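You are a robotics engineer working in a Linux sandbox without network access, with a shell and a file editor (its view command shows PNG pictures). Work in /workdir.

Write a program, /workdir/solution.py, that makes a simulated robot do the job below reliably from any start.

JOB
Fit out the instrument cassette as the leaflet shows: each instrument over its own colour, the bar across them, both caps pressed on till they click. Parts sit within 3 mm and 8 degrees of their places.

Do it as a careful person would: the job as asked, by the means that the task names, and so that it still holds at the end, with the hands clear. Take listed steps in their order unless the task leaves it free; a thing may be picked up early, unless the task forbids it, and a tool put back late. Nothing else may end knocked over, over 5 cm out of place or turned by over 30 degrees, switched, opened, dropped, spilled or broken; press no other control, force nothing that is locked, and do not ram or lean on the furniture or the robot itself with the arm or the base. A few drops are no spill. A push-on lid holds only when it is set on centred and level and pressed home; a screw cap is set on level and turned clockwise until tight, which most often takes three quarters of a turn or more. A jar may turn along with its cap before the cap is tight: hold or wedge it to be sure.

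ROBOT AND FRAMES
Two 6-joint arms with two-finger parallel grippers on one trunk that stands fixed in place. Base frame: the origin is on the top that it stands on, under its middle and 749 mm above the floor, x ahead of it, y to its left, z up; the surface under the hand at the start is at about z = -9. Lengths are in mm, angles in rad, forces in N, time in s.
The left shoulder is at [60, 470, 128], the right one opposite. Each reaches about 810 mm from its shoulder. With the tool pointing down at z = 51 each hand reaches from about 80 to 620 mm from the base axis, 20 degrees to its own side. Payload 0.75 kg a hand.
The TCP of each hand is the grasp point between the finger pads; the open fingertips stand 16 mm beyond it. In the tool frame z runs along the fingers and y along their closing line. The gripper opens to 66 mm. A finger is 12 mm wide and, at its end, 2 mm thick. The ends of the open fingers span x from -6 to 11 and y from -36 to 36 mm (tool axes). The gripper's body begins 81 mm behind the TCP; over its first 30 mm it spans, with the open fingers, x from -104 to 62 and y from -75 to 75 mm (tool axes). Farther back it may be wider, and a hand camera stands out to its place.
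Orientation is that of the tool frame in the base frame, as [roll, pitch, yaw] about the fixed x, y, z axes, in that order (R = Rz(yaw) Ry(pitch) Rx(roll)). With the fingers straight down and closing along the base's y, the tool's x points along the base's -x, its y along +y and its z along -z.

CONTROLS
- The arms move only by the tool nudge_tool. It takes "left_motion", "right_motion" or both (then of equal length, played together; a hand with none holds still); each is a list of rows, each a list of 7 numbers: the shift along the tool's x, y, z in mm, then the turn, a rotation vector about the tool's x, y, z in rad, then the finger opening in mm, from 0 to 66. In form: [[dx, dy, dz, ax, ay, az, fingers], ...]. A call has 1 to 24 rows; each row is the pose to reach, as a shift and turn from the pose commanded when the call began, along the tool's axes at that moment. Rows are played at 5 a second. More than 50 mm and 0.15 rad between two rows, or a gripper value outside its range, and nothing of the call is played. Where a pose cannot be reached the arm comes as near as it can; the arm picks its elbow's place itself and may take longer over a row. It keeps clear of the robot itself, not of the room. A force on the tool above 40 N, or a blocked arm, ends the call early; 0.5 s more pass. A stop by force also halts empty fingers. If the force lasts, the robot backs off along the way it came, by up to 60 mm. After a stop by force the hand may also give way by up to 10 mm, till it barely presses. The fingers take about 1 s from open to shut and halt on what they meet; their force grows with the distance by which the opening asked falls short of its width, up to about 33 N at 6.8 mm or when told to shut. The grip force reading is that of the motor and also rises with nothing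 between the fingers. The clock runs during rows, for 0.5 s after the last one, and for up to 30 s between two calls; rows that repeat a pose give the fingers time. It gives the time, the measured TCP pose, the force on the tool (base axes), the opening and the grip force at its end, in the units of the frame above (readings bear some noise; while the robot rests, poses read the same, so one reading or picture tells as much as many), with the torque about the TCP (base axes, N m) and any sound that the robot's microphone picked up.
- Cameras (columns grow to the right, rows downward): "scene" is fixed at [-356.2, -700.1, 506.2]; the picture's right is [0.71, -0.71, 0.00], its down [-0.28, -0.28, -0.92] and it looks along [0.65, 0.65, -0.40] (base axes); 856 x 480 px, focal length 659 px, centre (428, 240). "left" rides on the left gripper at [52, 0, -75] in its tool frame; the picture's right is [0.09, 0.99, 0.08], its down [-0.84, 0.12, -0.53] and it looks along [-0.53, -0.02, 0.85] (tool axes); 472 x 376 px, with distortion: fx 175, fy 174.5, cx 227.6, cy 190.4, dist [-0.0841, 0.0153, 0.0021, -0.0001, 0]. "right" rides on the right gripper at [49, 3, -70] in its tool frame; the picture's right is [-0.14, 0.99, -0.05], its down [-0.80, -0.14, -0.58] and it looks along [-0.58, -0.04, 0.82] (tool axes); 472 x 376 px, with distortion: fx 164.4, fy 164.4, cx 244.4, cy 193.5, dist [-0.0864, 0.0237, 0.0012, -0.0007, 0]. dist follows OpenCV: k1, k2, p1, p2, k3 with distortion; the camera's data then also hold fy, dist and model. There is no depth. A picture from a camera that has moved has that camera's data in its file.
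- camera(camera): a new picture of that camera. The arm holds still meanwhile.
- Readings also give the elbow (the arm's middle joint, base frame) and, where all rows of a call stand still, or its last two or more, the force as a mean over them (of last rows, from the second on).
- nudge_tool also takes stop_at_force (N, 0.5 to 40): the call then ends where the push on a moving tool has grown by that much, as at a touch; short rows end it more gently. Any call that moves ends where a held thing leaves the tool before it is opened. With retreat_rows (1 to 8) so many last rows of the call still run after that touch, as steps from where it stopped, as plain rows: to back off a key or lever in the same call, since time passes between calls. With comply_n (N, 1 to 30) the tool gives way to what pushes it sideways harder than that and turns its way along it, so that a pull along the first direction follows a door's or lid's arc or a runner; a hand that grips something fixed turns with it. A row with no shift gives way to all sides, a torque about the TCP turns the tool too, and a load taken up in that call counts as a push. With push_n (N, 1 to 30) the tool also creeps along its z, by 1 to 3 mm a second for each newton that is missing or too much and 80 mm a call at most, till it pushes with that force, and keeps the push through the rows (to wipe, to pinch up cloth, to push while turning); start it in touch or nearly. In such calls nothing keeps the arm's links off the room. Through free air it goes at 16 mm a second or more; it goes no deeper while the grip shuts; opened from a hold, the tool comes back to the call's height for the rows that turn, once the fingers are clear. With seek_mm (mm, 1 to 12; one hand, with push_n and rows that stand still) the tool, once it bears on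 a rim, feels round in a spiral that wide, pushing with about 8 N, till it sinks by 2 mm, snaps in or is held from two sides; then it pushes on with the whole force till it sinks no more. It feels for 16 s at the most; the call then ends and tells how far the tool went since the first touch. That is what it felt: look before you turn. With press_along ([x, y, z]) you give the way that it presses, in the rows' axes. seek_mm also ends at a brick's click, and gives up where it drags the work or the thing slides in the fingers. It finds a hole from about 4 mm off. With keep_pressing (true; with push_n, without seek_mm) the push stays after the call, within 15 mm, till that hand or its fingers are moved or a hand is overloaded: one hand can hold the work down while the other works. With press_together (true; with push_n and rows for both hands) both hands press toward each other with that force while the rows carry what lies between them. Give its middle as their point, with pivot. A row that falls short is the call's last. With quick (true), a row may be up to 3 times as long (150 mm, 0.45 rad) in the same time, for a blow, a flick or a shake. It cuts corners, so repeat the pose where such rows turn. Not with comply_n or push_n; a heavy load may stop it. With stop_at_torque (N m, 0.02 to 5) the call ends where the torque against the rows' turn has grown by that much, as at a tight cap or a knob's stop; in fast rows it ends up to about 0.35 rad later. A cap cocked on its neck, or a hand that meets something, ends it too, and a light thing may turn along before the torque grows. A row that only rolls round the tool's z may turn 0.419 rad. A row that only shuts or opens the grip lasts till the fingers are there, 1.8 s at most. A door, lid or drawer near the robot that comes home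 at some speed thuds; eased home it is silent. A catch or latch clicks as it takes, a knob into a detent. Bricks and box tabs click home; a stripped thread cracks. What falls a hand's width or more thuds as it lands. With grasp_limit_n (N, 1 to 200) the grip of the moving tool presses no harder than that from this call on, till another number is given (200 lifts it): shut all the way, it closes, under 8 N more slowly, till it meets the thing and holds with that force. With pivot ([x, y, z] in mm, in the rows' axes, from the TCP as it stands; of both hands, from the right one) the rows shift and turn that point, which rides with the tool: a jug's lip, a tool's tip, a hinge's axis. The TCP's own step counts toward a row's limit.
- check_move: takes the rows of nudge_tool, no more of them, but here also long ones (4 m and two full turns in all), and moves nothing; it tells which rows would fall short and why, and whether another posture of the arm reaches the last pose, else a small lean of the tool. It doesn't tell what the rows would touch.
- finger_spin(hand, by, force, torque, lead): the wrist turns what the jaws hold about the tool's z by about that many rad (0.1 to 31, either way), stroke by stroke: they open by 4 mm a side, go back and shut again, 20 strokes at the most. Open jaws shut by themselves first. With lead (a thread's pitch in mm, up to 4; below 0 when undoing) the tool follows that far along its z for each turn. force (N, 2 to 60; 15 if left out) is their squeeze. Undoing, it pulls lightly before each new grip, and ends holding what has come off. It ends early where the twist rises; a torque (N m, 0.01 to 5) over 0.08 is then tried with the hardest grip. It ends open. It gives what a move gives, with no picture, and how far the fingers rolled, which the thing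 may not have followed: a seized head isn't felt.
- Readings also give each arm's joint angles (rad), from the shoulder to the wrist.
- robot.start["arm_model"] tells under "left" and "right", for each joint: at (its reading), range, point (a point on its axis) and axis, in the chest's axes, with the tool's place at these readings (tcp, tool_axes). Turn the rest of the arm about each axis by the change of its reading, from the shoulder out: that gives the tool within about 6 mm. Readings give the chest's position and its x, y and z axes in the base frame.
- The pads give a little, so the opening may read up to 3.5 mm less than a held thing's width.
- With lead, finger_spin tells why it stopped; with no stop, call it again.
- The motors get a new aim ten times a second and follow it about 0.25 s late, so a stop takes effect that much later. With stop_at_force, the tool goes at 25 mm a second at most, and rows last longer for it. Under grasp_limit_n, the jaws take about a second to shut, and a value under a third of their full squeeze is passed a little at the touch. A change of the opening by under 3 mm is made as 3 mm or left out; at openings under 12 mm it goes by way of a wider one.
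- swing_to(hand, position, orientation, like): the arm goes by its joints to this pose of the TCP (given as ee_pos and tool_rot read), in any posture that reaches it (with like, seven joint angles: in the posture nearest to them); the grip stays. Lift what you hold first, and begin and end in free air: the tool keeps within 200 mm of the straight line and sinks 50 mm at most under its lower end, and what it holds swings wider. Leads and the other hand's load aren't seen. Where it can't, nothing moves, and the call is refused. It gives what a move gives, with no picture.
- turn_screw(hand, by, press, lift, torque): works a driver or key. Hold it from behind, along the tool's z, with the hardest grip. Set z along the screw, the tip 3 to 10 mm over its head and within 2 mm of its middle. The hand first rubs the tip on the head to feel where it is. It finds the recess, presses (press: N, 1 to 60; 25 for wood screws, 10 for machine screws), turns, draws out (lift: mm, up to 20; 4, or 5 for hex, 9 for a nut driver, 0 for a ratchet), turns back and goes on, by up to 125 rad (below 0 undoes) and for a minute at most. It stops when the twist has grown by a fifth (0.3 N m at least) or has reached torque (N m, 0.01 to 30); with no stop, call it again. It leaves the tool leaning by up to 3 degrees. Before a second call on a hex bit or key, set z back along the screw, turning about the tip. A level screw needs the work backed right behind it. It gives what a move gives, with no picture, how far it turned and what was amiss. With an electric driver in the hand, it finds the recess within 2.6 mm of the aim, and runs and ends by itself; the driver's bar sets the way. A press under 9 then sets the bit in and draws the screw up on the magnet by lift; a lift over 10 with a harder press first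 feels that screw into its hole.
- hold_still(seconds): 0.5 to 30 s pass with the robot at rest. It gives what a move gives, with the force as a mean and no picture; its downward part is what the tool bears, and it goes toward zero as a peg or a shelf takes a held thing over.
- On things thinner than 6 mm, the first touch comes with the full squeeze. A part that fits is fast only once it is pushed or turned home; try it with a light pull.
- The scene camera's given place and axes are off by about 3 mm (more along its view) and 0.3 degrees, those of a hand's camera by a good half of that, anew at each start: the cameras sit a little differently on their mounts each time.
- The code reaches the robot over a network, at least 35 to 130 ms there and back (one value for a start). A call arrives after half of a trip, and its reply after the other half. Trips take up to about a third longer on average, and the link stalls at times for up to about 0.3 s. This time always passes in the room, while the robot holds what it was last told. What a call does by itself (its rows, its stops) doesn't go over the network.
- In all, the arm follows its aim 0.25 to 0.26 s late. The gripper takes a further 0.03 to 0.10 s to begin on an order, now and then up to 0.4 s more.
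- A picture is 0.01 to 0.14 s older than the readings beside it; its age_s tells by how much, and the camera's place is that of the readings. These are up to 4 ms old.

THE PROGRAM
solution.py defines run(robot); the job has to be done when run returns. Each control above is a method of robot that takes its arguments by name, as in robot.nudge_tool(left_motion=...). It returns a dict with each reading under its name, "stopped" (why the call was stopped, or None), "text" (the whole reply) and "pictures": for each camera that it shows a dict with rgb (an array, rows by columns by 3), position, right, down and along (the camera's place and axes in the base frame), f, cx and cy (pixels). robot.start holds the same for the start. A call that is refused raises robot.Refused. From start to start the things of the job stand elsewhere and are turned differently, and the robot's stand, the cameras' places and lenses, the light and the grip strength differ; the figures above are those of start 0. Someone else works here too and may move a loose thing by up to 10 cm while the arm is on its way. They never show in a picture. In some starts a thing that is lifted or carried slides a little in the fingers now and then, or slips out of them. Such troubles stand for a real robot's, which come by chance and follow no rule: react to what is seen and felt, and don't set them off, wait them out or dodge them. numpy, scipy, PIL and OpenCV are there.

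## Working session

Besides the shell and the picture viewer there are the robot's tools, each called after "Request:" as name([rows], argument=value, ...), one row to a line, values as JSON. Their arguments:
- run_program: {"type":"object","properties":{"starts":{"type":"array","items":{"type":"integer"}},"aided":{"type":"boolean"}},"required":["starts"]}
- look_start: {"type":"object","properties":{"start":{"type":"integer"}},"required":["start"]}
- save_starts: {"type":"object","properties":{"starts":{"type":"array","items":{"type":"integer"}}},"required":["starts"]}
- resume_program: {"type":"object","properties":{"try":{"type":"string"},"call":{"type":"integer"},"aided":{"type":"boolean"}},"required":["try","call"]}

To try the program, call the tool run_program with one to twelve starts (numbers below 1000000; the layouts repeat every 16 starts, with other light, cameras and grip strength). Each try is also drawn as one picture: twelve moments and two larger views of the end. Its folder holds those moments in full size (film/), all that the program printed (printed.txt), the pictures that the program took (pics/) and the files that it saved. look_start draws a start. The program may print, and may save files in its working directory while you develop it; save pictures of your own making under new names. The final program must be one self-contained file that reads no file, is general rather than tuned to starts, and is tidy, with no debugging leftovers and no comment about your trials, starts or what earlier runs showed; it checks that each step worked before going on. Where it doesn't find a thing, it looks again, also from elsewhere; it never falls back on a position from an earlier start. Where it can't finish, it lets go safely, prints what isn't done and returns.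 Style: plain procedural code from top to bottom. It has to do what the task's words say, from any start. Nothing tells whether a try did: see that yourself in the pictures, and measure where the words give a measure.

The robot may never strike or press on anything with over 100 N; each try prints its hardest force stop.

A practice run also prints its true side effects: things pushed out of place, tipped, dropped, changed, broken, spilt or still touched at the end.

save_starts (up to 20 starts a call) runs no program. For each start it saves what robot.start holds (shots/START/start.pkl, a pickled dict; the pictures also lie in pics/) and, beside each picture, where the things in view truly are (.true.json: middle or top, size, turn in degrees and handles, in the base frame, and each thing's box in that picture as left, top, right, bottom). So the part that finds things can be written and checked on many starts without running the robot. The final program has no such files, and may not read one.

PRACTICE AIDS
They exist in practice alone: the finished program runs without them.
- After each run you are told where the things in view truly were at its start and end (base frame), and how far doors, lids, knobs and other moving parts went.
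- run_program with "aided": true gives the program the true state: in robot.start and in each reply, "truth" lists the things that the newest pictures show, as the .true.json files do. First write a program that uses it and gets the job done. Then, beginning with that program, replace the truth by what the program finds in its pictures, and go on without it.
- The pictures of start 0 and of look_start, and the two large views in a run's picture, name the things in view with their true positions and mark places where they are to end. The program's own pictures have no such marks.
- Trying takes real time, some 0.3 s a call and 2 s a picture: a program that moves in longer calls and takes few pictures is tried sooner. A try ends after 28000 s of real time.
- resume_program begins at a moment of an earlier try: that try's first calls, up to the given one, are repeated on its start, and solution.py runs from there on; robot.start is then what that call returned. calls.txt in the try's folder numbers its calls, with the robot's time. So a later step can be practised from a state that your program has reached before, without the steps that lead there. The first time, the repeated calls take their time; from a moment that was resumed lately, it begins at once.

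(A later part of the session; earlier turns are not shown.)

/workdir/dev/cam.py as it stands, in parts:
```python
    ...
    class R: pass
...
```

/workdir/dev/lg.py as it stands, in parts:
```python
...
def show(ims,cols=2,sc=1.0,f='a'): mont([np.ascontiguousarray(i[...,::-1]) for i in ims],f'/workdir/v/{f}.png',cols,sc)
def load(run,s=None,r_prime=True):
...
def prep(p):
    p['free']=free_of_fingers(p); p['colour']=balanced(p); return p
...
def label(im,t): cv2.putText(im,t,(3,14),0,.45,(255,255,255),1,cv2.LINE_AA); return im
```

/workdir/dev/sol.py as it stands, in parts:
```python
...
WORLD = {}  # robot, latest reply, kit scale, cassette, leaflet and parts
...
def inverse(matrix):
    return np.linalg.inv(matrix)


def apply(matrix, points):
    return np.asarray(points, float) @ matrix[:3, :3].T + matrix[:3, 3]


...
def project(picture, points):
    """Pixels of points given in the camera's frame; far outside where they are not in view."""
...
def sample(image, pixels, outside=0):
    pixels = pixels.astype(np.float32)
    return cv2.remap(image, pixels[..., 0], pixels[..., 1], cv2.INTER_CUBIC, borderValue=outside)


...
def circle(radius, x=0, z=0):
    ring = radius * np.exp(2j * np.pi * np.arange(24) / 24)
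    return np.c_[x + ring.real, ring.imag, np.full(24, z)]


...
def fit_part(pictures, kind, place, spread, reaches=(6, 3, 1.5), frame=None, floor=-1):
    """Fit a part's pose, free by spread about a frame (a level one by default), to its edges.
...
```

Request:
run_program(starts=[13,15,16,18,19,22,25,26,27,28,30,20], aided=true)

```text
start 13: the program ran to its end; ended at 2882 s after 1453 calls; force stops 2, the hardest at 45 N; side effects: none; picture: runs/025_start13/film.png
truly, at the start (base frame, mm): instrument comb middle [349.0, -184.0, 4.0], turned -15.0 degrees; instrument comb middle [353.0, -432.0, 4.0], turned -18.0 degrees; red mirror middle [341.0, 346.0, 13.0], turned -125.0 degrees; orange probe middle [431.0, 478.0, 13.0], turned -124.0 degrees; yellow explorer middle [296.0, 280.0, 13.0], turned -124.0 degrees; green scaler middle [386.0, 412.0, 13.0], turned -124.0 degrees; blue plugger middle [318.0, 313.0, 13.0], turned -124.0 degrees; purple burnisher middle [409.0, 445.0, 13.0], turned -124.0 degrees; black excavator middle [363.0, 379.0, 13.0], turned -124.0 degrees; dappen pot middle [108.0, -341.0, 11.0], turned -108.0 degrees; bur holder middle [567.0, -333.0, 14.0], turned -18.0 degrees; pellet dispenser middle [222.0, -69.0, 11.0], turned 11.0 degrees; hold-down bar middle [399.0, -287.0, 0.0], turned -33.0 degrees; bar cap middle [230.0, 91.0, 2.0], turned 115.0 degrees; bar cap middle [552.0, 241.0, 2.0], turned 65.0 degrees; instrument cassette middle [403.0, 17.0, 17.0], turned -99.0 degrees
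truly, at the end (base frame, mm): instrument comb middle [376.0, 48.0, 8.0], turned -99.0 degrees; instrument comb middle [440.0, 38.0, 8.0], turned -99.0 degrees; red mirror middle [420.0, 119.0, 13.0], turned -99.0 degrees; orange probe middle [415.0, 93.0, 13.0], turned -99.0 degrees; yellow explorer middle [412.0, 68.0, 13.0], turned -99.0 degrees; green scaler middle [408.0, 43.0, 13.0], turned -99.0 degrees; blue plugger middle [403.0, 18.0, 13.0], turned -99.0 degrees; purple burnisher middle [400.0, -7.0, 13.0], turned -99.0 degrees; black excavator middle [396.0, -34.0, 13.0], turned -99.0 degrees; dappen pot middle [441.0, -103.0, 14.0], turned -68.0 degrees; bur holder middle [386.0, -94.0, 18.0], turned 81.0 degrees; pellet dispenser middle [332.0, -86.0, 14.0], turned -9.0 degrees; hold-down bar middle [400.0, -285.0, 0.0], turned -33.0 degrees; bar cap middle [230.0, 91.0, 2.0], turned 115.0 degrees; bar cap middle [552.0, 241.0, 2.0], turned 65.0 degrees; instrument rest middle [363.0, 379.0, 6.0], turned -124.0 degrees
614 Trying again: the bar is not where it was
967 Trying again: the bar is not where it was
1355 Trying again: the left arm stopped: stopped in row 21 (left hand): the arm was blocked (hand on something outside); the commanded pose is now the measured one
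1359 Trying again: the left arm stopped: stopped in row 7 (left hand): the force on the tool passed its limit at 45 N (the readings are from after the stop); the commanded pose is now the measured one
1362 Trying again: the left arm stopped: stopped in row 6 (left hand): the force on the tool passed its limit at 42 N (the readings are from after the stop); the commanded pose is now the measured one
1365 Trying again: the left arm stopped: stopped in row 6 (left hand): the arm was blocked; the commanded pose is now the measured one
1685 Trying again: the bar is not where it was
2084 Trying again: the bar is not where it was
2513 Trying again: the bar does not go into its place
2872 Trying again: the bar is not where it was
Stopped, as the bar could not be fitted. Not fitted: bar, cap, cap.

start 15: the program ran to its end; ended at 1337 s after 800 calls; force stops 7, the hardest at 46 N; side effects: none; picture: runs/025_start15/film.png
truly, at the start (base frame, mm): instrument comb middle [118.0, -96.0, 4.0], turned -3.0 degrees; instrument comb middle [325.0, -134.0, 4.0], turned 3.0 degrees; red mirror middle [270.0, 301.0, 13.0], turned -88.0 degrees; orange probe middle [265.0, 426.0, 13.0], turned -88.0 degrees; yellow explorer middle [262.0, 509.0, 13.0], turned 92.0 degrees; green scaler middle [264.0, 468.0, 13.0], turned 92.0 degrees; blue plugger middle [267.0, 386.0, 13.0], turned -88.0 degrees; purple burnisher middle [268.0, 343.0, 13.0], turned 92.0 degrees; black excavator middle [261.0, 550.0, 13.0], turned -88.0 degrees; dappen pot middle [135.0, 56.0, 11.0], turned 155.0 degrees; bur holder middle [497.0, -224.0, 15.0], turned -153.0 degrees; pellet dispenser middle [549.0, -272.0, 11.0], turned 63.0 degrees; hold-down bar middle [235.0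, -211.0, 0.0], turned -6.0 degrees; bar cap middle [375.0, 414.0, 2.0], turned 57.0 degrees; bar cap middle [415.0, 503.0, 2.0], turned -98.0 degrees; model premolar middle [391.0, -487.0, 26.0], turned -84.0 degrees
truly, at the end (base frame, mm): instrument comb middle [345.0, 64.0, 8.0], turned 100.0 degrees; instrument comb middle [278.0, 53.0, 8.0], turned 100.0 degrees; red mirror middle [297.0, 138.0, 13.0], turned -80.0 degrees; orange probe middle [302.0, 111.0, 13.0], turned -80.0 degrees; yellow explorer middle [306.0, 85.0, 13.0], turned -80.0 degrees; green scaler middle [311.0, 59.0, 13.0], turned -80.0 degrees; blue plugger middle [316.0, 33.0, 13.0], turned -80.0 degrees; purple burnisher middle [319.0, 6.0, 13.0], turned -80.0 degrees; black excavator middle [325.0, -21.0, 13.0], turned -80.0 degrees; dappen pot middle [135.0, 56.0, 11.0], turned 155.0 degrees; bur holder middle [497.0, -224.0, 15.0], turned -153.0 degrees; pellet dispenser middle [549.0, -272.0, 11.0], turned 63.0 degrees; hold-down bar middle [235.0, -211.0, 0.0], turned -6.0 degrees; bar cap middle [375.0, 414.0, 2.0], turned 57.0 degrees; bar cap middle [415.0, 503.0, 2.0], turned -98.0 degrees; model molar middle [331.0, -434.0, 25.0], turned -84.0 degrees
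505 Trying again: the black does not go into its place
618 Trying again: the black does not go into its place
730 Trying again: the black does not go into its place
802 Trying again: the left arm stopped: stopped in row 5 (left hand): the force on the tool passed its limit at 46 N (the readings are from after the stop); the commanded pose is now the measured one
880 Trying again: the left arm stopped: stopped in row 7 (left hand): the force on the tool passed its limit at 40 N (the readings are from after the stop); the commanded pose is now the measured one
887 Trying again: the left arm stopped: stopped in row 3 (left hand): the force on the tool passed its limit at 40 N (the readings are from after the stop); the commanded pose is now the measured one
894 Trying again: the left arm stopped: stopped in row 3 (left hand): the force on the tool passed its limit at 40 N (the readings are from after the stop); the commanded pose is now the measured one
902 Trying again: the left arm stopped: stopped in row 8 (left hand): the force on the tool passed its limit at 40 N (the readings are from after the stop); the commanded pose is now the measured one
905 Trying again: the left arm stopped: stopped in row 4 (left hand): the force on the tool passed its limit at 40 N (the readings are from after the stop); the commanded pose is now the measured one
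1330 Trying again: the left arm stopped: stopped in row 23 (left hand): the force on the tool passed its limit at 45 N (the readings are from after the stop); the commanded pose is now the measured one
Stopped, as the black could not be fitted. Not fitted: black, dispenser, bur holder, pot, bar, cap, cap.

start 16: the program ran to its end; ended at 709 s after 535 calls; force stops 0; side effects: none; picture: runs/025_start16/film.png
truly, at the start (base frame, mm): instrument comb middle [418.0, -399.0, 1.0], turned 33.0 degrees; instrument comb middle [184.0, -121.0, 1.0], turned -99.0 degrees; red mirror middle [300.0, 365.0, 10.0], turned -86.0 degrees; orange probe middle [295.0, 444.0, 10.0], turned -86.0 degrees; yellow explorer middle [313.0, 203.0, 10.0], turned 94.0 degrees; green scaler middle [298.0, 404.0, 10.0], turned -86.0 degrees; blue plugger middle [303.0, 324.0, 10.0], turned -86.0 degrees; purple burnisher middle [309.0, 243.0, 10.0], turned 94.0 degrees; black excavator middle [307.0, 283.0, 10.0], turned -86.0 degrees; dappen pot middle [387.0, -271.0, 8.0], turned 80.0 degrees; bur holder middle [343.0, -212.0, 12.0], turned -45.0 degrees; pellet dispenser middle [420.0, -224.0, 8.0], turned -36.0 degrees; hold-down bar middle [258.0, -298.0, -3.0], turned -6.0 degrees; bar cap middle [559.0, 464.0, -1.0], turned -169.0 degrees; bar cap middle [464.0, 255.0, -1.0], turned 51.0 degrees; instrument cassette middle [374.0, 22.0, 15.0], turned -91.0 degrees
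truly, at the end (base frame, mm): instrument comb middle [348.0, 42.0, 5.0], turned 89.0 degrees; instrument comb middle [413.0, 40.0, 5.0], turned -91.0 degrees; red mirror middle [383.0, 118.0, 10.0], turned -92.0 degrees; orange probe middle [382.0, 92.0, 10.0], turned -92.0 degrees; yellow explorer middle [382.0, 66.0, 10.0], turned -92.0 degrees; green scaler middle [381.0, 41.0, 10.0], turned -92.0 degrees; blue plugger middle [380.0, 15.0, 10.0], turned -92.0 degrees; purple burnisher middle [381.0, -11.0, 10.0], turned -91.0 degrees; black excavator middle [380.0, -37.0, 10.0], turned -91.0 degrees; dappen pot middle [432.0, -101.0, 12.0], turned 119.0 degrees; bur holder middle [377.0, -99.0, 15.0], turned 89.0 degrees; pellet dispenser middle [322.0, -98.0, 12.0], turned -1.0 degrees; hold-down bar middle [381.0, 42.0, 23.0], turned -91.0 degrees; bar cap middle [378.0, -62.0, 37.0], turned 43.0 degrees; bar cap middle [383.0, 145.0, 37.0], turned -112.0 degrees; instrument rest middle [303.0, 324.0, 3.0], turned -86.0 degrees
479 Trying again: the bur holder has moved
The cassette is fitted out.

start 18: the program ran to its end; ended at 1049 s after 687 calls; force stops 0; side effects: none; picture: runs/025_start18/film.png
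truly, at the start (base frame, mm): instrument comb middle [148.0, 90.0, 3.0], turned -80.0 degrees; instrument comb middle [503.0, -174.0, 3.0], turned -137.0 degrees; red mirror middle [265.0, 448.0, 11.0], turned -117.0 degrees; orange probe middle [335.0, 586.0, 11.0], turned -117.0 degrees; yellow explorer middle [230.0, 379.0, 11.0], turned 63.0 degrees; green scaler middle [300.0, 517.0, 11.0], turned -116.0 degrees; blue plugger middle [317.0, 552.0, 11.0], turned -117.0 degrees; purple burnisher middle [282.0, 483.0, 11.0], turned -117.0 degrees; black excavator middle [247.0, 414.0, 11.0], turned -117.0 degrees; dappen pot middle [251.0, -105.0, 9.0], turned -64.0 degrees; bur holder middle [341.0, -72.0, 12.0], turned 3.0 degrees; pellet dispenser middle [339.0, -149.0, 9.0], turned 19.0 degrees; hold-down bar middle [285.0, -215.0, -2.0], turned -3.0 degrees; bar cap middle [89.0, 336.0, 0.0], turned 89.0 degrees; bar cap middle [25.0, 166.0, 0.0], turned 58.0 degrees; instrument cassette middle [308.0, 115.0, 15.0], turned -84.0 degrees
truly, at the end (base frame, mm): instrument comb middle [344.0, 161.0, 6.0], turned 96.0 degrees; instrument comb middle [282.0, 154.0, 6.0], turned -84.0 degrees; red mirror middle [305.0, 232.0, 11.0], turned -84.0 degrees; orange probe middle [306.0, 207.0, 11.0], turned -84.0 degrees; yellow explorer middle [311.0, 182.0, 11.0], turned -83.0 degrees; green scaler middle [313.0, 157.0, 11.0], turned -83.0 degrees; blue plugger middle [316.0, 132.0, 11.0], turned -83.0 degrees; purple burnisher middle [318.0, 107.0, 11.0], turned -84.0 degrees; black excavator middle [320.0, 83.0, 11.0], turned -84.0 degrees; dappen pot middle [382.0, 29.0, 12.0], turned 173.0 degrees; bur holder middle [328.0, 23.0, 16.0], turned -83.0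 degrees; pellet dispenser middle [274.0, 16.0, 12.0], turned 7.0 degrees; hold-down bar middle [312.0, 157.0, 23.0], turned -84.0 degrees; bar cap middle [324.0, 58.0, 37.0], turned -85.0 degrees; bar cap middle [301.0, 257.0, 37.0], turned 35.0 degrees; model molar middle [340.0, -422.0, 23.0], turned -84.0 degrees
297 Trying again: the comb does not go into its place
423 Trying again: the comb does not go into its place
The cassette is fitted out.

start 19: the program ran to its end; ended at 686 s after 510 calls; force stops 0; side effects: none; picture: runs/025_start19/film.png
truly, at the start (base frame, mm): instrument comb middle [351.0, -366.0, 9.0], turned -177.0 degrees; instrument comb middle [175.0, -315.0, 9.0], turned 2.0 degrees; red mirror middle [318.0, 378.0, 17.0], turned -112.0 degrees; orange probe middle [350.0, 540.0, 18.0], turned -109.0 degrees; yellow explorer middle [270.0, 309.0, 18.0], turned 71.0 degrees; green scaler middle [309.0, 424.0, 18.0], turned -109.0 degrees; blue plugger middle [336.0, 502.0, 18.0], turned -109.0 degrees; purple burnisher middle [322.0, 464.0, 18.0], turned -109.0 degrees; black excavator middle [282.0, 347.0, 18.0], turned -109.0 degrees; dappen pot middle [176.0, -133.0, 15.0], turned 163.0 degrees; bur holder middle [165.0, -204.0, 19.0], turned 17.0 degrees; pellet dispenser middle [393.0, -183.0, 15.0], turned 41.0 degrees; hold-down bar middle [390.0, -278.0, 4.0], turned -11.0 degrees; bar cap middle [497.0, 35.0, 6.0], turned -37.0 degrees; bar cap middle [225.0, 218.0, 6.0], turned -88.0 degrees; instrument cassette middle [358.0, 60.0, 22.0], turned -92.0 degrees
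truly, at the end (base frame, mm): instrument comb middle [326.0, 85.0, 13.0], turned 88.0 degrees; instrument comb middle [392.0, 83.0, 13.0], turned -92.0 degrees; red mirror middle [362.0, 162.0, 18.0], turned -92.0 degrees; orange probe middle [360.0, 135.0, 18.0], turned -92.0 degrees; yellow explorer middle [361.0, 109.0, 18.0], turned -92.0 degrees; green scaler middle [359.0, 83.0, 18.0], turned -92.0 degrees; blue plugger middle [358.0, 57.0, 18.0], turned -92.0 degrees; purple burnisher middle [357.0, 30.0, 18.0], turned -92.0 degrees; black excavator middle [358.0, 4.0, 18.0], turned -92.0 degrees; dappen pot middle [412.0, -60.0, 19.0], turned 23.0 degrees; bur holder middle [355.0, -58.0, 23.0], turned -92.0 degrees; pellet dispenser middle [298.0, -56.0, 19.0], turned -2.0 degrees; hold-down bar middle [359.0, 85.0, 30.0], turned -92.0 degrees; bar cap middle [356.0, -21.0, 45.0], turned -114.0 degrees; bar cap middle [362.0, 189.0, 45.0], turned 110.0 degrees; instrument rest middle [309.0, 424.0, 11.0], turned -109.0 degrees
The cassette is fitted out.

start 22: the program ran to its end; ended at 705 s after 530 calls; force stops 0; side effects: none; picture: runs/025_start22/film.png
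truly, at the start (base frame, mm): instrument comb middle [507.0, -302.0, 9.0], turned 148.0 degrees; instrument comb middle [188.0, -258.0, 9.0], turned -28.0 degrees; red mirror middle [356.0, 332.0, 17.0], turned -98.0 degrees; orange probe middle [372.0, 448.0, 17.0], turned -98.0 degrees; yellow explorer middle [344.0, 254.0, 17.0], turned 82.0 degrees; green scaler middle [367.0, 409.0, 17.0], turned 82.0 degrees; blue plugger middle [378.0, 486.0, 17.0], turned -98.0 degrees; purple burnisher middle [361.0, 371.0, 17.0], turned -98.0 degrees; black excavator middle [350.0, 293.0, 17.0], turned -98.0 degrees; dappen pot middle [140.0, -66.0, 15.0], turned 102.0 degrees; bur holder middle [158.0, 10.0, 18.0], turned -82.0 degrees; pellet dispenser middle [403.0, -169.0, 15.0], turned -82.0 degrees; hold-down bar middle [390.0, -217.0, 5.0], turned 12.0 degrees; bar cap middle [488.0, 445.0, 6.0], turned 149.0 degrees; bar cap middle [455.0, 262.0, 6.0], turned 103.0 degrees; instrument cassette middle [348.0, 72.0, 21.0], turned -92.0 degrees
truly, at the end (base frame, mm): instrument comb middle [319.0, 95.0, 12.0], turned 89.0 degrees; instrument comb middle [383.0, 93.0, 12.0], turned -91.0 degrees; red mirror middle [353.0, 169.0, 17.0], turned -91.0 degrees; orange probe middle [352.0, 143.0, 17.0], turned -91.0 degrees; yellow explorer middle [351.0, 118.0, 17.0], turned -92.0 degrees; green scaler middle [351.0, 93.0, 17.0], turned -92.0 degrees; blue plugger middle [350.0, 69.0, 17.0], turned -92.0 degrees; purple burnisher middle [349.0, 44.0, 17.0], turned -91.0 degrees; black excavator middle [348.0, 18.0, 17.0], turned -91.0 degrees; dappen pot middle [402.0, -45.0, 18.0], turned -2.0 degrees; bur holder middle [348.0, -43.0, 22.0], turned 89.0 degrees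; pellet dispenser middle [294.0, -41.0, 18.0], turned -92.0 degrees; hold-down bar middle [350.0, 94.0, 29.0], turned 89.0 degrees; bar cap middle [348.0, -7.0, 43.0], turned -3.0 degrees; bar cap middle [353.0, 194.0, 43.0], turned 154.0 degrees; model molar middle [309.0, -466.0, 27.0], turned -92.0 degrees
202 Trying again: the comb has moved
The cassette is fitted out.

start 25: the program ran to its end; ended at 814 s after 575 calls; force stops 0; side effects: none; picture: runs/025_start25/film.png
truly, at the start (base frame, mm): instrument comb middle [176.0, 8.0, 8.0], turned -113.0 degrees; instrument comb middle [255.0, -180.0, 8.0], turned -47.0 degrees; red mirror middle [349.0, 271.0, 17.0], turned 99.0 degrees; orange probe middle [316.0, 465.0, 17.0], turned -81.0 degrees; yellow explorer middle [353.0, 234.0, 17.0], turned 99.0 degrees; green scaler middle [329.0, 388.0, 17.0], turned -81.0 degrees; blue plugger middle [335.0, 350.0, 17.0], turned -81.0 degrees; purple burnisher middle [323.0, 427.0, 17.0], turned -81.0 degrees; black excavator middle [343.0, 310.0, 17.0], turned 99.0 degrees; dappen pot middle [230.0, -368.0, 14.0], turned 156.0 degrees; bur holder middle [393.0, -391.0, 18.0], turned -117.0 degrees; pellet dispenser middle [509.0, -291.0, 14.0], turned 42.0 degrees; hold-down bar middle [296.0, -290.0, 4.0], turned -10.0 degrees; bar cap middle [493.0, -30.0, 6.0], turned 19.0 degrees; bar cap middle [523.0, 362.0, 6.0], turned 49.0 degrees; instrument cassette middle [385.0, 12.0, 21.0], turned -96.0 degrees
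truly, at the end (base frame, mm): instrument comb middle [422.0, 36.0, 12.0], turned 84.0 degrees; instrument comb middle [359.0, 44.0, 12.0], turned -97.0 degrees; red mirror middle [399.0, 115.0, 17.0], turned -97.0 degrees; orange probe middle [396.0, 90.0, 17.0], turned -97.0 degrees; yellow explorer middle [393.0, 65.0, 17.0], turned -97.0 degrees; green scaler middle [390.0, 40.0, 17.0], turned -97.0 degrees; blue plugger middle [387.0, 15.0, 17.0], turned -97.0 degrees; purple burnisher middle [387.0, -10.0, 17.0], turned -97.0 degrees; black excavator middle [381.0, -35.0, 17.0], turned -97.0 degrees; dappen pot middle [428.0, -103.0, 18.0], turned -53.0 degrees; bur holder middle [375.0, -96.0, 22.0], turned 84.0 degrees; pellet dispenser middle [321.0, -90.0, 18.0], turned -96.0 degrees; hold-down bar middle [390.0, 41.0, 29.0], turned -96.0 degrees; bar cap middle [379.0, -60.0, 43.0], turned 127.0 degrees; bar cap middle [401.0, 141.0, 43.0], turned -171.0 degrees; instrument rest middle [335.0, 350.0, 10.0], turned -81.0 degrees
618 Trying again: the bar is not where it was
697 Trying again: the cap has moved
The cassette is fitted out.

start 26: the program ran to its end; ended at 720 s after 554 calls; force stops 0; side effects: none; picture: runs/025_start26/film.png
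truly, at the start (base frame, mm): instrument comb middle [158.0, 33.0, 5.0], turned -100.0 degrees; instrument comb middle [428.0, -380.0, 5.0], turned -89.0 degrees; red mirror middle [272.0, 324.0, 14.0], turned -118.0 degrees; orange probe middle [253.0, 289.0, 14.0], turned -118.0 degrees; yellow explorer middle [234.0, 253.0, 14.0], turned 62.0 degrees; green scaler middle [347.0, 466.0, 14.0], turned -118.0 degrees; blue plugger middle [310.0, 396.0, 14.0], turned -118.0 degrees; purple burnisher middle [328.0, 431.0, 14.0], turned -118.0 degrees; black excavator middle [290.0, 360.0, 14.0], turned -118.0 degrees; dappen pot middle [505.0, -292.0, 12.0], turned -149.0 degrees; bur holder middle [43.0, -128.0, 15.0], turned 42.0 degrees; pellet dispenser middle [224.0, -365.0, 12.0], turned 105.0 degrees; hold-down bar middle [207.0, -238.0, 1.0], turned -3.0 degrees; bar cap middle [201.0, 502.0, 3.0], turned 55.0 degrees; bar cap middle [394.0, 248.0, 3.0], turned -178.0 degrees; instrument cassette middle [354.0, 31.0, 19.0], turned -94.0 degrees
truly, at the end (base frame, mm): instrument comb middle [389.0, 54.0, 9.0], turned 86.0 degrees; instrument comb middle [324.0, 58.0, 9.0], turned -94.0 degrees; red mirror middle [361.0, 133.0, 14.0], turned -93.0 degrees; orange probe middle [360.0, 106.0, 14.0], turned -93.0 degrees; yellow explorer middle [359.0, 81.0, 14.0], turned -93.0 degrees; green scaler middle [356.0, 56.0, 14.0], turned -94.0 degrees; blue plugger middle [355.0, 29.0, 14.0], turned -93.0 degrees; purple burnisher middle [354.0, 4.0, 14.0], turned -93.0 degrees; black excavator middle [353.0, -22.0, 14.0], turned -93.0 degrees; dappen pot middle [403.0, -89.0, 15.0], turned 56.0 degrees; bur holder middle [348.0, -86.0, 19.0], turned -94.0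 degrees; pellet dispenser middle [292.0, -81.0, 15.0], turned 84.0 degrees; hold-down bar middle [357.0, 56.0, 27.0], turned 86.0 degrees; bar cap middle [350.0, -48.0, 41.0], turned 160.0 degrees; bar cap middle [363.0, 159.0, 41.0], turned -15.0 degrees; instrument rest middle [291.0, 361.0, 7.0], turned -118.0 degrees
The cassette is fitted out.

start 27: the program ran to its end; ended at 727 s after 547 calls; force stops 0; side effects: none; picture: runs/025_start27/film.png
truly, at the start (base frame, mm): instrument comb middle [295.0, -126.0, 2.0], turned -25.0 degrees; instrument comb middle [374.0, -303.0, 2.0], turned 30.0 degrees; red mirror middle [355.0, 403.0, 11.0], turned -51.0 degrees; orange probe middle [251.0, 529.0, 11.0], turned -51.0 degrees; yellow explorer middle [406.0, 339.0, 11.0], turned -51.0 degrees; green scaler middle [380.0, 370.0, 11.0], turned -51.0 degrees; blue plugger middle [277.0, 498.0, 11.0], turned -51.0 degrees; purple burnisher middle [303.0, 467.0, 11.0], turned -51.0 degrees; black excavator middle [329.0, 434.0, 11.0], turned -51.0 degrees; dappen pot middle [203.0, 109.0, 8.0], turned -57.0 degrees; bur holder middle [622.0, -221.0, 12.0], turned -26.0 degrees; pellet dispenser middle [253.0, -327.0, 8.0], turned 45.0 degrees; hold-down bar middle [296.0, -191.0, -2.0], turned -7.0 degrees; bar cap middle [567.0, 286.0, 0.0], turned -1.0 degrees; bar cap middle [554.0, 511.0, 0.0], turned 177.0 degrees; model molar middle [387.0, -467.0, 19.0], turned -92.0 degrees
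truly, at the end (base frame, mm): instrument comb middle [418.0, 91.0, 6.0], turned -91.0 degrees; instrument comb middle [352.0, 92.0, 6.0], turned -90.0 degrees; red mirror middle [386.0, 171.0, 11.0], turned -90.0 degrees; orange probe middle [385.0, 143.0, 11.0], turned -90.0 degrees; yellow explorer middle [385.0, 118.0, 11.0], turned -91.0 degrees; green scaler middle [384.0, 91.0, 11.0], turned -91.0 degrees; blue plugger middle [386.0, 65.0, 11.0], turned -90.0 degrees; purple burnisher middle [383.0, 38.0, 11.0], turned -90.0 degrees; black excavator middle [383.0, 12.0, 11.0], turned -90.0 degrees; dappen pot middle [442.0, -52.0, 12.0], turned -88.0 degrees; bur holder middle [384.0, -51.0, 16.0], turned -90.0 degrees; pellet dispenser middle [328.0, -51.0, 12.0], turned 179.0 degrees; hold-down bar middle [385.0, 92.0, 24.0], turned -90.0 degrees; bar cap middle [385.0, -14.0, 38.0], turned -43.0 degrees; model premolar middle [290.0, -463.0, 20.0], turned -92.0 degrees; model molar middle [339.0, -465.0, 19.0], turned -92.0 degrees
The cassette is fitted out.

start 28: the program ran to its end; ended at 1127 s after 701 calls; force stops 0; side effects: none; picture: runs/025_start28/film.png
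truly, at the start (base frame, mm): instrument comb middle [424.0, -69.0, 8.0], turned 81.0 degrees; instrument comb middle [205.0, -122.0, 8.0], turned 3.0 degrees; red mirror middle [282.0, 354.0, 17.0], turned -101.0 degrees; orange probe middle [311.0, 508.0, 17.0], turned -101.0 degrees; yellow explorer middle [289.0, 392.0, 17.0], turned 79.0 degrees; green scaler middle [297.0, 431.0, 17.0], turned 79.0 degrees; blue plugger middle [275.0, 315.0, 17.0], turned 79.0 degrees; purple burnisher middle [304.0, 469.0, 17.0], turned 79.0 degrees; black excavator middle [267.0, 276.0, 17.0], turned 79.0 degrees; dappen pot middle [220.0, -265.0, 14.0], turned -104.0 degrees; bur holder middle [167.0, -259.0, 18.0], turned -53.0 degrees; pellet dispenser middle [85.0, -329.0, 14.0], turned 74.0 degrees; hold-down bar middle [363.0, -239.0, 4.0], turned -26.0 degrees; bar cap middle [429.0, 246.0, 6.0], turned 146.0 degrees; bar cap middle [564.0, 390.0, 6.0], turned 130.0 degrees; instrument rest middle [289.0, 393.0, 10.0], turned -101.0 degrees
truly, at the end (base frame, mm): instrument comb middle [278.0, 103.0, 12.0], turned 89.0 degrees; instrument comb middle [342.0, 102.0, 12.0], turned 89.0 degrees; red mirror middle [313.0, 178.0, 17.0], turned -91.0 degrees; orange probe middle [311.0, 152.0, 17.0], turned -92.0 degrees; yellow explorer middle [310.0, 127.0, 17.0], turned -91.0 degrees; green scaler middle [310.0, 102.0, 17.0], turned -91.0 degrees; blue plugger middle [310.0, 77.0, 17.0], turned -91.0 degrees; purple burnisher middle [309.0, 53.0, 17.0], turned -91.0 degrees; black excavator middle [308.0, 27.0, 17.0], turned -92.0 degrees; dappen pot middle [361.0, -35.0, 18.0], turned 14.0 degrees; bur holder middle [307.0, -35.0, 22.0], turned -91.0 degrees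; pellet dispenser middle [252.0, -33.0, 18.0], turned 88.0 degrees; hold-down bar middle [310.0, 103.0, 29.0], turned -91.0 degrees; bar cap middle [312.0, 204.0, 42.0], turned -4.0 degrees; bar cap middle [307.0, 2.0, 42.0], turned 84.0 degrees; model premolar middle [262.0, -384.0, 27.0], turned -147.0 degrees
174 Trying again: the comb has moved
669 Trying again: the bar is not where it was
The cassette is fitted out.

start 30: the program ran to its end; ended at 696 s after 529 calls; force stops 0; side effects: none; picture: runs/025_start30/film.png
truly, at the start (base frame, mm): instrument comb middle [167.0, -26.0, 9.0], turned 107.0 degrees; instrument comb middle [366.0, -93.0, 9.0], turned 24.0 degrees; red mirror middle [395.0, 436.0, 18.0], turned -85.0 degrees; orange probe middle [379.0, 593.0, 18.0], turned -85.0 degrees; yellow explorer middle [401.0, 357.0, 18.0], turned 95.0 degrees; green scaler middle [398.0, 396.0, 18.0], turned -85.0 degrees; blue plugger middle [387.0, 515.0, 18.0], turned -85.0 degrees; purple burnisher middle [383.0, 554.0, 18.0], turned -85.0 degrees; black excavator middle [391.0, 475.0, 18.0], turned -85.0 degrees; dappen pot middle [505.0, -173.0, 15.0], turned 161.0 degrees; bur holder middle [395.0, -305.0, 19.0], turned -176.0 degrees; pellet dispenser middle [513.0, -262.0, 15.0], turned 112.0 degrees; hold-down bar middle [337.0, -237.0, 5.0], turned -17.0 degrees; bar cap middle [508.0, 180.0, 7.0], turned -2.0 degrees; bar cap middle [579.0, 390.0, 7.0], turned -48.0 degrees; instrument rest middle [391.0, 475.0, 11.0], turned -85.0 degrees
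truly, at the end (base frame, mm): instrument comb middle [429.0, 132.0, 13.0], turned -92.0 degrees; instrument comb middle [365.0, 134.0, 13.0], turned 88.0 degrees; red mirror middle [401.0, 209.0, 18.0], turned -92.0 degrees; orange probe middle [398.0, 183.0, 18.0], turned -92.0 degrees; yellow explorer middle [398.0, 158.0, 18.0], turned -92.0 degrees; green scaler middle [397.0, 132.0, 18.0], turned -92.0 degrees; blue plugger middle [396.0, 107.0, 18.0], turned -92.0 degrees; purple burnisher middle [394.0, 83.0, 18.0], turned -92.0 degrees; black excavator middle [393.0, 57.0, 18.0], turned -92.0 degrees; dappen pot middle [446.0, -7.0, 19.0], turned -120.0 degrees; bur holder middle [392.0, -5.0, 23.0], turned -92.0 degrees; pellet dispenser middle [337.0, -4.0, 19.0], turned -180.0 degrees; hold-down bar middle [396.0, 132.0, 30.0], turned -92.0 degrees; bar cap middle [393.0, 31.0, 44.0], turned -95.0 degrees; bar cap middle [400.0, 235.0, 44.0], turned 120.0 degrees; model premolar middle [298.0, -426.0, 29.0], turned -92.0 degrees
The cassette is fitted out.

start 20: the program ran to its end; ended at 749 s after 529 calls; force stops 0; side effects: none; picture: runs/025_start20/film.png
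truly, at the start (base frame, mm): instrument comb middle [472.0, 12.0, 9.0], turned 89.0 degrees; instrument comb middle [133.0, -9.0, 9.0], turned 93.0 degrees; red mirror middle [278.0, 406.0, 18.0], turned -109.0 degrees; orange probe middle [252.0, 329.0, 18.0], turned -109.0 degrees; yellow explorer middle [239.0, 290.0, 18.0], turned 71.0 degrees; green scaler middle [292.0, 444.0, 18.0], turned -109.0 degrees; blue plugger middle [319.0, 520.0, 18.0], turned -109.0 degrees; purple burnisher middle [266.0, 366.0, 18.0], turned -109.0 degrees; black excavator middle [305.0, 482.0, 18.0], turned -109.0 degrees; dappen pot middle [297.0, -167.0, 15.0], turned 92.0 degrees; bur holder middle [524.0, -360.0, 19.0], turned 105.0 degrees; pellet dispenser middle [353.0, -372.0, 15.0], turned -91.0 degrees; hold-down bar middle [362.0, -236.0, 5.0], turned 29.0 degrees; bar cap middle [521.0, 540.0, 6.0], turned 24.0 degrees; bar cap middle [402.0, 309.0, 6.0], turned 106.0 degrees; instrument cassette middle [350.0, 64.0, 22.0], turned -89.0 degrees
truly, at the end (base frame, mm): instrument comb middle [320.0, 84.0, 13.0], turned -89.0 degrees; instrument comb middle [385.0, 85.0, 13.0], turned 91.0 degrees; red mirror middle [352.0, 163.0, 18.0], turned -89.0 degrees; orange probe middle [353.0, 136.0, 18.0], turned -89.0 degrees; yellow explorer middle [352.0, 110.0, 18.0], turned -89.0 degrees; green scaler middle [353.0, 85.0, 18.0], turned -89.0 degrees; blue plugger middle [352.0, 58.0, 18.0], turned -89.0 degrees; purple burnisher middle [353.0, 32.0, 18.0], turned -89.0 degrees; black excavator middle [354.0, 6.0, 18.0], turned -89.0 degrees; dappen pot middle [410.0, -55.0, 19.0], turned -44.0 degrees; bur holder middle [354.0, -56.0, 23.0], turned -89.0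 degrees; pellet dispenser middle [298.0, -57.0, 19.0], turned 92.0 degrees; hold-down bar middle [352.0, 85.0, 30.0], turned 91.0 degrees; bar cap middle [353.0, -19.0, 44.0], turned -133.0 degrees; model molar middle [329.0, -472.0, 30.0], turned -89.0 degrees; model premolar middle [274.0, -473.0, 31.0], turned -89.0 degrees
The cassette is fitted out.
```

```bash
cd /workdir/dev; ls ../runs/025_start16 | head -20; python3 sm.py 25 16 18 19 22 25 26 27 28 30 20 | cut -c1-200 | grep -v "^start" | head -40; python3 sm.py 25 13 15 | cut -c1-220 | head -16
```

```text
calls.txt
film
film.png
log.pkl
notes.txt
pics
printed.txt
solution.py
bur  476 r0.0 o96 n0 !the bur holder has moved
bur  487 L118(401 -200 0 0.0 0.0 1.0 89) r0.0 o94 n78 h60-42 ch1 hops1 d-1/-0 C128 -0.1 0.1 -0.2 -1 -6 16 s80
bar  580 r1.2 o77 n80 h90-35 ch1 hops1 d-0/-0 C143 -0.2 -0.6 0.8 13 25 -3 s49
comb 218 r1.6 o99 n98 h91-68 ch4 hops12 d4/-0 d5/0 !the comb does not go into its place
comb 300 L57(498 -176 0 0.0 0.0 1.0 96) r2.2 o99 n97 h90-69 ch7 hops12 d5/0 d5/1 !the comb does not go into its place
comb 426 L74(499 -175 0 0.0 -0.0 1.0 97) r3.2 o98 n96 h95-77 ch1 hops1 d-0/0 C85 -0.1 -0.2 -0.4 -2 -7 -2 s94
disp 757 r0.5 o96 n91 h75-75 ch2 hops5 d1/1 C151 -0.5 0.5 0.8 -0 -33 9 s86
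bar  880 r2.8 o89 n85 h70-41 ch2 hops7 d1/4 C178 0.5 -0.5 1.8 -2 6 -5 s54 NOCAS NOCAS NOCAS
blac 431 trav-5 l2.4 o90 n90 h84-51 ch1 hops1 d1/1 C107 2.2 -0.5 0.2 -0 17 3 s69
disp 475 r0.6 o91 n65 h47-47 ch2 hops1 d2/2 C114 0.5 0.5 1.0 0 -21 -8 s82
cap  646 l1.1 o95 n68 h77-76 ch1 hops2 d1/1 P9:15N snap
comb 199 r1.1 o98 n0 !the comb has moved
comb 212 L47(417 -314 0 -0.0 0.0 1.0 96) r1.1 o99 n95 h91-77 ch2 hops1 d-3/1 C58 0.6 -0.5 -0.1 8 -1 2 s96
bar  596 r2.0 o97 n88 h89-37 ch1 hops1 d1/1 C143 1.5 -1.3 -1.0 15 2 -1 s46
comb 207 r0.4 o98 n97 h92-76 ch2 hops4 d4/-1 d1/2 C53 0.8 -0.6 0.1 -2 -2 -0 s90
blac 460 l4.6 o90 n89 h92-46 ch1 hops1 d0/0 C110 -1.4 -0.3 1.1 -0 -3 -6 s59
bar  618 o68 !the bar is not where it was
bar  624 L134(291 -294 0 -0.0 -0.0 1.0 94) r1.2 o85 n95 h89-49 ch1 hops1 d0/0 C145 1.0 -1.0 -0.4 9 9 -2 s48
cap  694 l0.3 o89 n3 !the cap has moved
cap  703 L149(455 316 0 0.0 0.0 1.0 93) l0.3 o91 n86 h68-68 ch1 hops1 d1/1 P9:18N snap
blac 452 l2.7 o88 n85 h89-58 ch1 hops1 d1/1 C108 2.2 0.1 -0.2 -0 13 3 s78
cap  682 refu17 l5.4 o81 n75 h82-73 ch1 hops1 d2/2 P9:14N snap
bur  517 trav0 r15.2 o89 n67 h54-43 ch1 hops1 d3/3 C122 -0.6 -1.4 -1.9 -2 -7 16 s81 NOCAS
bar  600 r2.0 o90 n94 h82-49 ch1 hops4 d0/1 C141 0.7 -0.0 2.4 1 13 1 s59 NOCAS NOCAS NOCAS NOCAS
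cap  653 l1.6 o91 n89 h79-53 ch1 hops1 d0/0 P9:20N snap NOCAS
comb 171 r1.5 o98 n1 !the comb has moved
comb 185 L39(223 -173 0 0.0 0.0 1.0 97) r1.5 o98 n96 h94-71 ch1 hops1 d-0/-0 C50 0.1 0.3 0.1 -1 -13 -0 s93
disp 542 refu2 r1.1 o99 n97 h76-76 ch1 hops4 d1/1 C123 0.3 -0.4 0.9 -6 -6 -28 s91
bar  658 o64 !the bar is not where it was
bar  675 L140(367 -239 0 -0.0 0.0 1.0 59) L158(367 -239 0 -0.0 0.0 1.0 60) L162(164 468 7 0.0 1.0 -0.0 40) L166(237 105 15 -0.0 0.0 1.0 57) L170(236 105 15 -0.0 0.0 1.0 52) L188(368 -239 0 -0.0 0.0 1.
cap  1094 trav-4 l2.4 o85 n94 h75-75 ch1 hops1 d-0/-0 P9:15N snap
comb 200 refu4 l4.8 o97 n94 h84-81 ch2 hops1 d-1/3 C51 0.6 0.6 0.0 -1 1 2 s94
oran 278 trav-14 trav-14 l1.0 o93 n93 h78-59 ch1 hops1 d1/1 C67 1.5 -0.7 0.5 -0 1 -3 s93
yell 311 trav-6 trav-6 l1.0 o98 n91 h78-59 ch1 hops1 d0/0 C75 0.2 -1.4 0.7 0 0 -3 s87
purp 421 trav-3 trav-3 l1.0 o97 n92 h89-47 ch1 hops1 d1/1 C99 0.8 -0.7 0.5 0 -1 -1 s84
start 13 2882 cpu 443.17
purp 402 trav-3 l2.8 o98 n97 h90-38 ch1 hops1 d1/1 C99 0.5 -0.5 0.5 -0 4 -3 s76
blac 438 refu5 l4.3 o91 n90 h95-52 ch1 hops1 d0/1 C107 0.7 -0.9 1.0 0 22 0 s64
pot  574 refu6 r1.0 o91 n68 h73-69 ch0 hops1 d0/0 C128 0.3 0.5 -0.0 2 28 -0 s88
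bar  614 o63 !the bar is not where it was
bar  619 L131(403 -283 0 -0.0 0.0 1.0 53) L149(403 -283 0 -0.0 -0.0 1.0 58) L153(405 167 6 -0.0 -0.0 1.0 39) L157(313 -632 7 -0.0 1.0 -0.0 66) L161(280 -628 12 -0.0 1.0 0.0 47) L179(402 -283 0 -0.0 -0.0 1.0 59) L183(455 
bar  974 L193(457 158 4 0.0 0.0 1.0 51) L211(402 -283 0 -0.0 0.0 1.0 55) L215(452 160 8 -0.0 0.0 1.0 48) L219(314 40 11 0.0 1.0 0.0 50) L223(498 34 6 0.0 0.0 1.0 55) L241(403 -283 0 -0.0 0.0 1.0 57) L245(329 61 16 -0.0 0
bar  1356 trav-94 !the left arm stopped: stopped in row 7 (left hand): the force on the t
bar  1360 trav-82 !the left arm stopped: stopped in row 6 (left hand): the force on the t
bar  1363 trav-69 !the left arm stopped: stopped in row 6 (left hand): the arm was blocke
bar  1366 L260(454 159 7 -0.0 0.0 1.0 58) L278(403 -283 0 -0.0 0.0 1.0 56) L282(452 159 7 0.0 -0.0 1.0 49) L286(163 -470 7 -0.0 1.0 -0.0 49) L304(403 -283 0 -0.0 0.0 1.0 55) L308(454 159 7 0.0 -0.0 1.0 50) L312(255 604 7
bar  1692 L318(455 159 7 -0.0 0.0 1.0 60) L336(403 -283 0 -0.0 -0.0 1.0 59) L340(456 159 6 0.0 -0.0 1.0 46) L344(163 -470 7 -0.0 1.0 -0.0 49) L362(402 -283 0 -0.0 0.0 1.0 52) L366(330 61 18 -0.0 0.0 1.0 73) L370(326 46 4
bar  2091 L384(503 39 27 0.0 -0.0 1.0 49) L388(330 59 18 -0.0 -0.0 1.0 58) L406(402 -283 0 -0.0 -0.0 1.0 61) L410(163 -470 7 -0.0 1.0 -0.0 47) L414(456 159 7 0.0 -0.0 1.0 47) L432(402 -283 0 -0.0 0.0 1.0 54) L436(314 40 
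bar  2515 L459(404 -282 0 -0.0 0.0 1.0 58) L477(404 -281 0 -0.0 0.0 1.0 53) L481(456 159 3 0.0 -0.0 1.0 54) L485(163 -470 7 -0.0 1.0 -0.0 49) L503(408 -283 0 -0.0 0.0 1.0 57) L507(456 160 5 0.0 -0.0 1.0 60) L511(411 170 
start 15 1337 cpu 138.08
blac 433 trav0 l10.6 o95 n87 h89-73 ch1 hops12 !the black does not go into its place
```

```bash
cd /workdir/dev; cat > h8.py <<'E'
from lg import *
D=[]; ims=[]
for r,s,ids in ((25,13,(130,131,132,133)),(25,28,(139,140,141,142))):
    L,P=load(r,s)
    for i in ids:
        e=[e for e in L if e[0]=='fit' and e[1]==i][0]; p=prep(P[i]); pl,sup=fit_part([p],'bar',e[3],(1,1,.05,0,0,.01),(1.5,)); E,x,m=WORLD['edges']; E=E[0]
        e=project(p,apply(inverse(p['view'])@pl,[(-135,0,6),(135,0,6)])); d=(e[1]-e[0])@(1,1j); z=700/d; R=np.array([[z.real,-z.imag],[z.imag,z.real]]); A=np.c_[R,(350,70)-R@e.mean(0)]
        im=cv2.warpAffine(p['rgb'],A,(700,140),flags=cv2.INTER_CUBIC)
        for a,st in list(zip(E['pixels'],E['strength']))[::3]: cv2.circle(im,tuple(np.int32(16*(A@np.r_[a,1]))),14,(0,255,0) if st>.17 else (255,255,0) if st>.1 else (255,0,0),-1,cv2.LINE_AA,4)
        c=np.median(sample(p['colour'],project(p,apply(inverse(p['view'])@pl,[[(x,0,11) for x in range(-80,81,20)]])))[0],0)
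        ims.append(label(im,'%d:%d s%.2f %s'%(s,i,sup,c.round(2))))
show(ims,2)
E
python3 h8.py
```

```text
Traceback (most recent call last):
  File "/workdir/dev/h8.py", line 6, in <module>
    e=[e for e in L if e[0]=='fit' and e[1]==i][0]; p=prep(P[i]); pl,sup=fit_part([p],'bar',e[3],(1,1,.05,0,0,.01),(1.5,)); E,x,m=WORLD['edges']; E=E[0]
      ~~~~~~~~~~~~~~~~~~~~~~~~~~~~~~~~~~~~~~~~~^^^
IndexError: list index out of range
```

View /workdir/v/a.png

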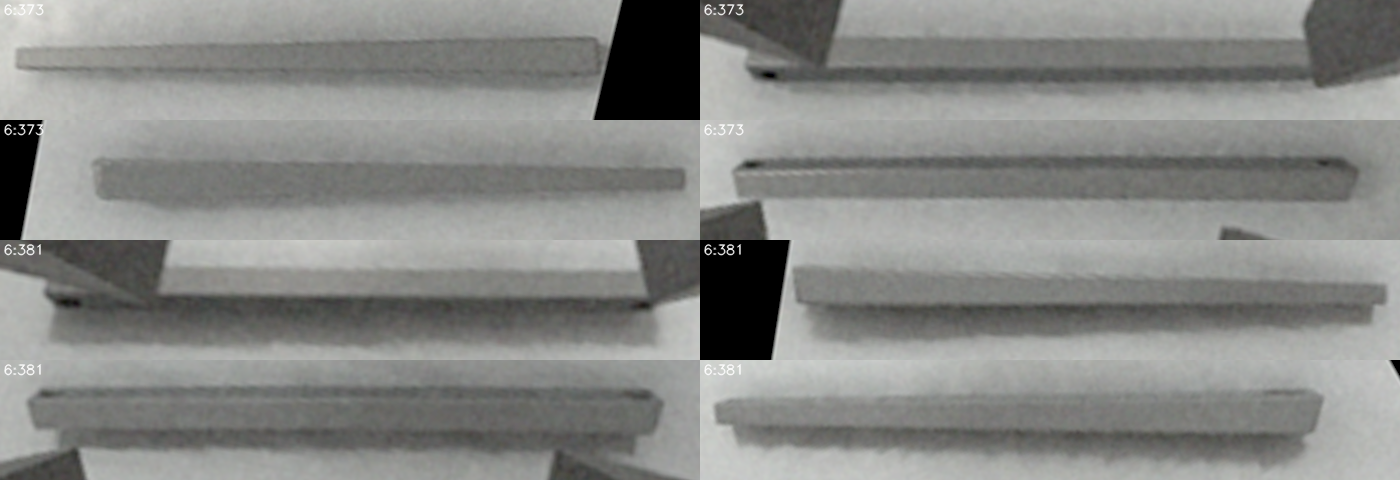

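```bash
cd /workdir/dev; sed -i "s/for r,s,ids in .*/for r,s in ((25,13),(25,28)):/; s/for i in ids:/for e in [e for e in L if e[0]=='fit' and e[2]=='bar'][:4]:/; s/e=\[e for e in L if e\[0\]=='fit' and e\[1\]==i\]\[0\];/i=e[1];/" h8.py; python3 h8.py
```

```text
(no output)
```

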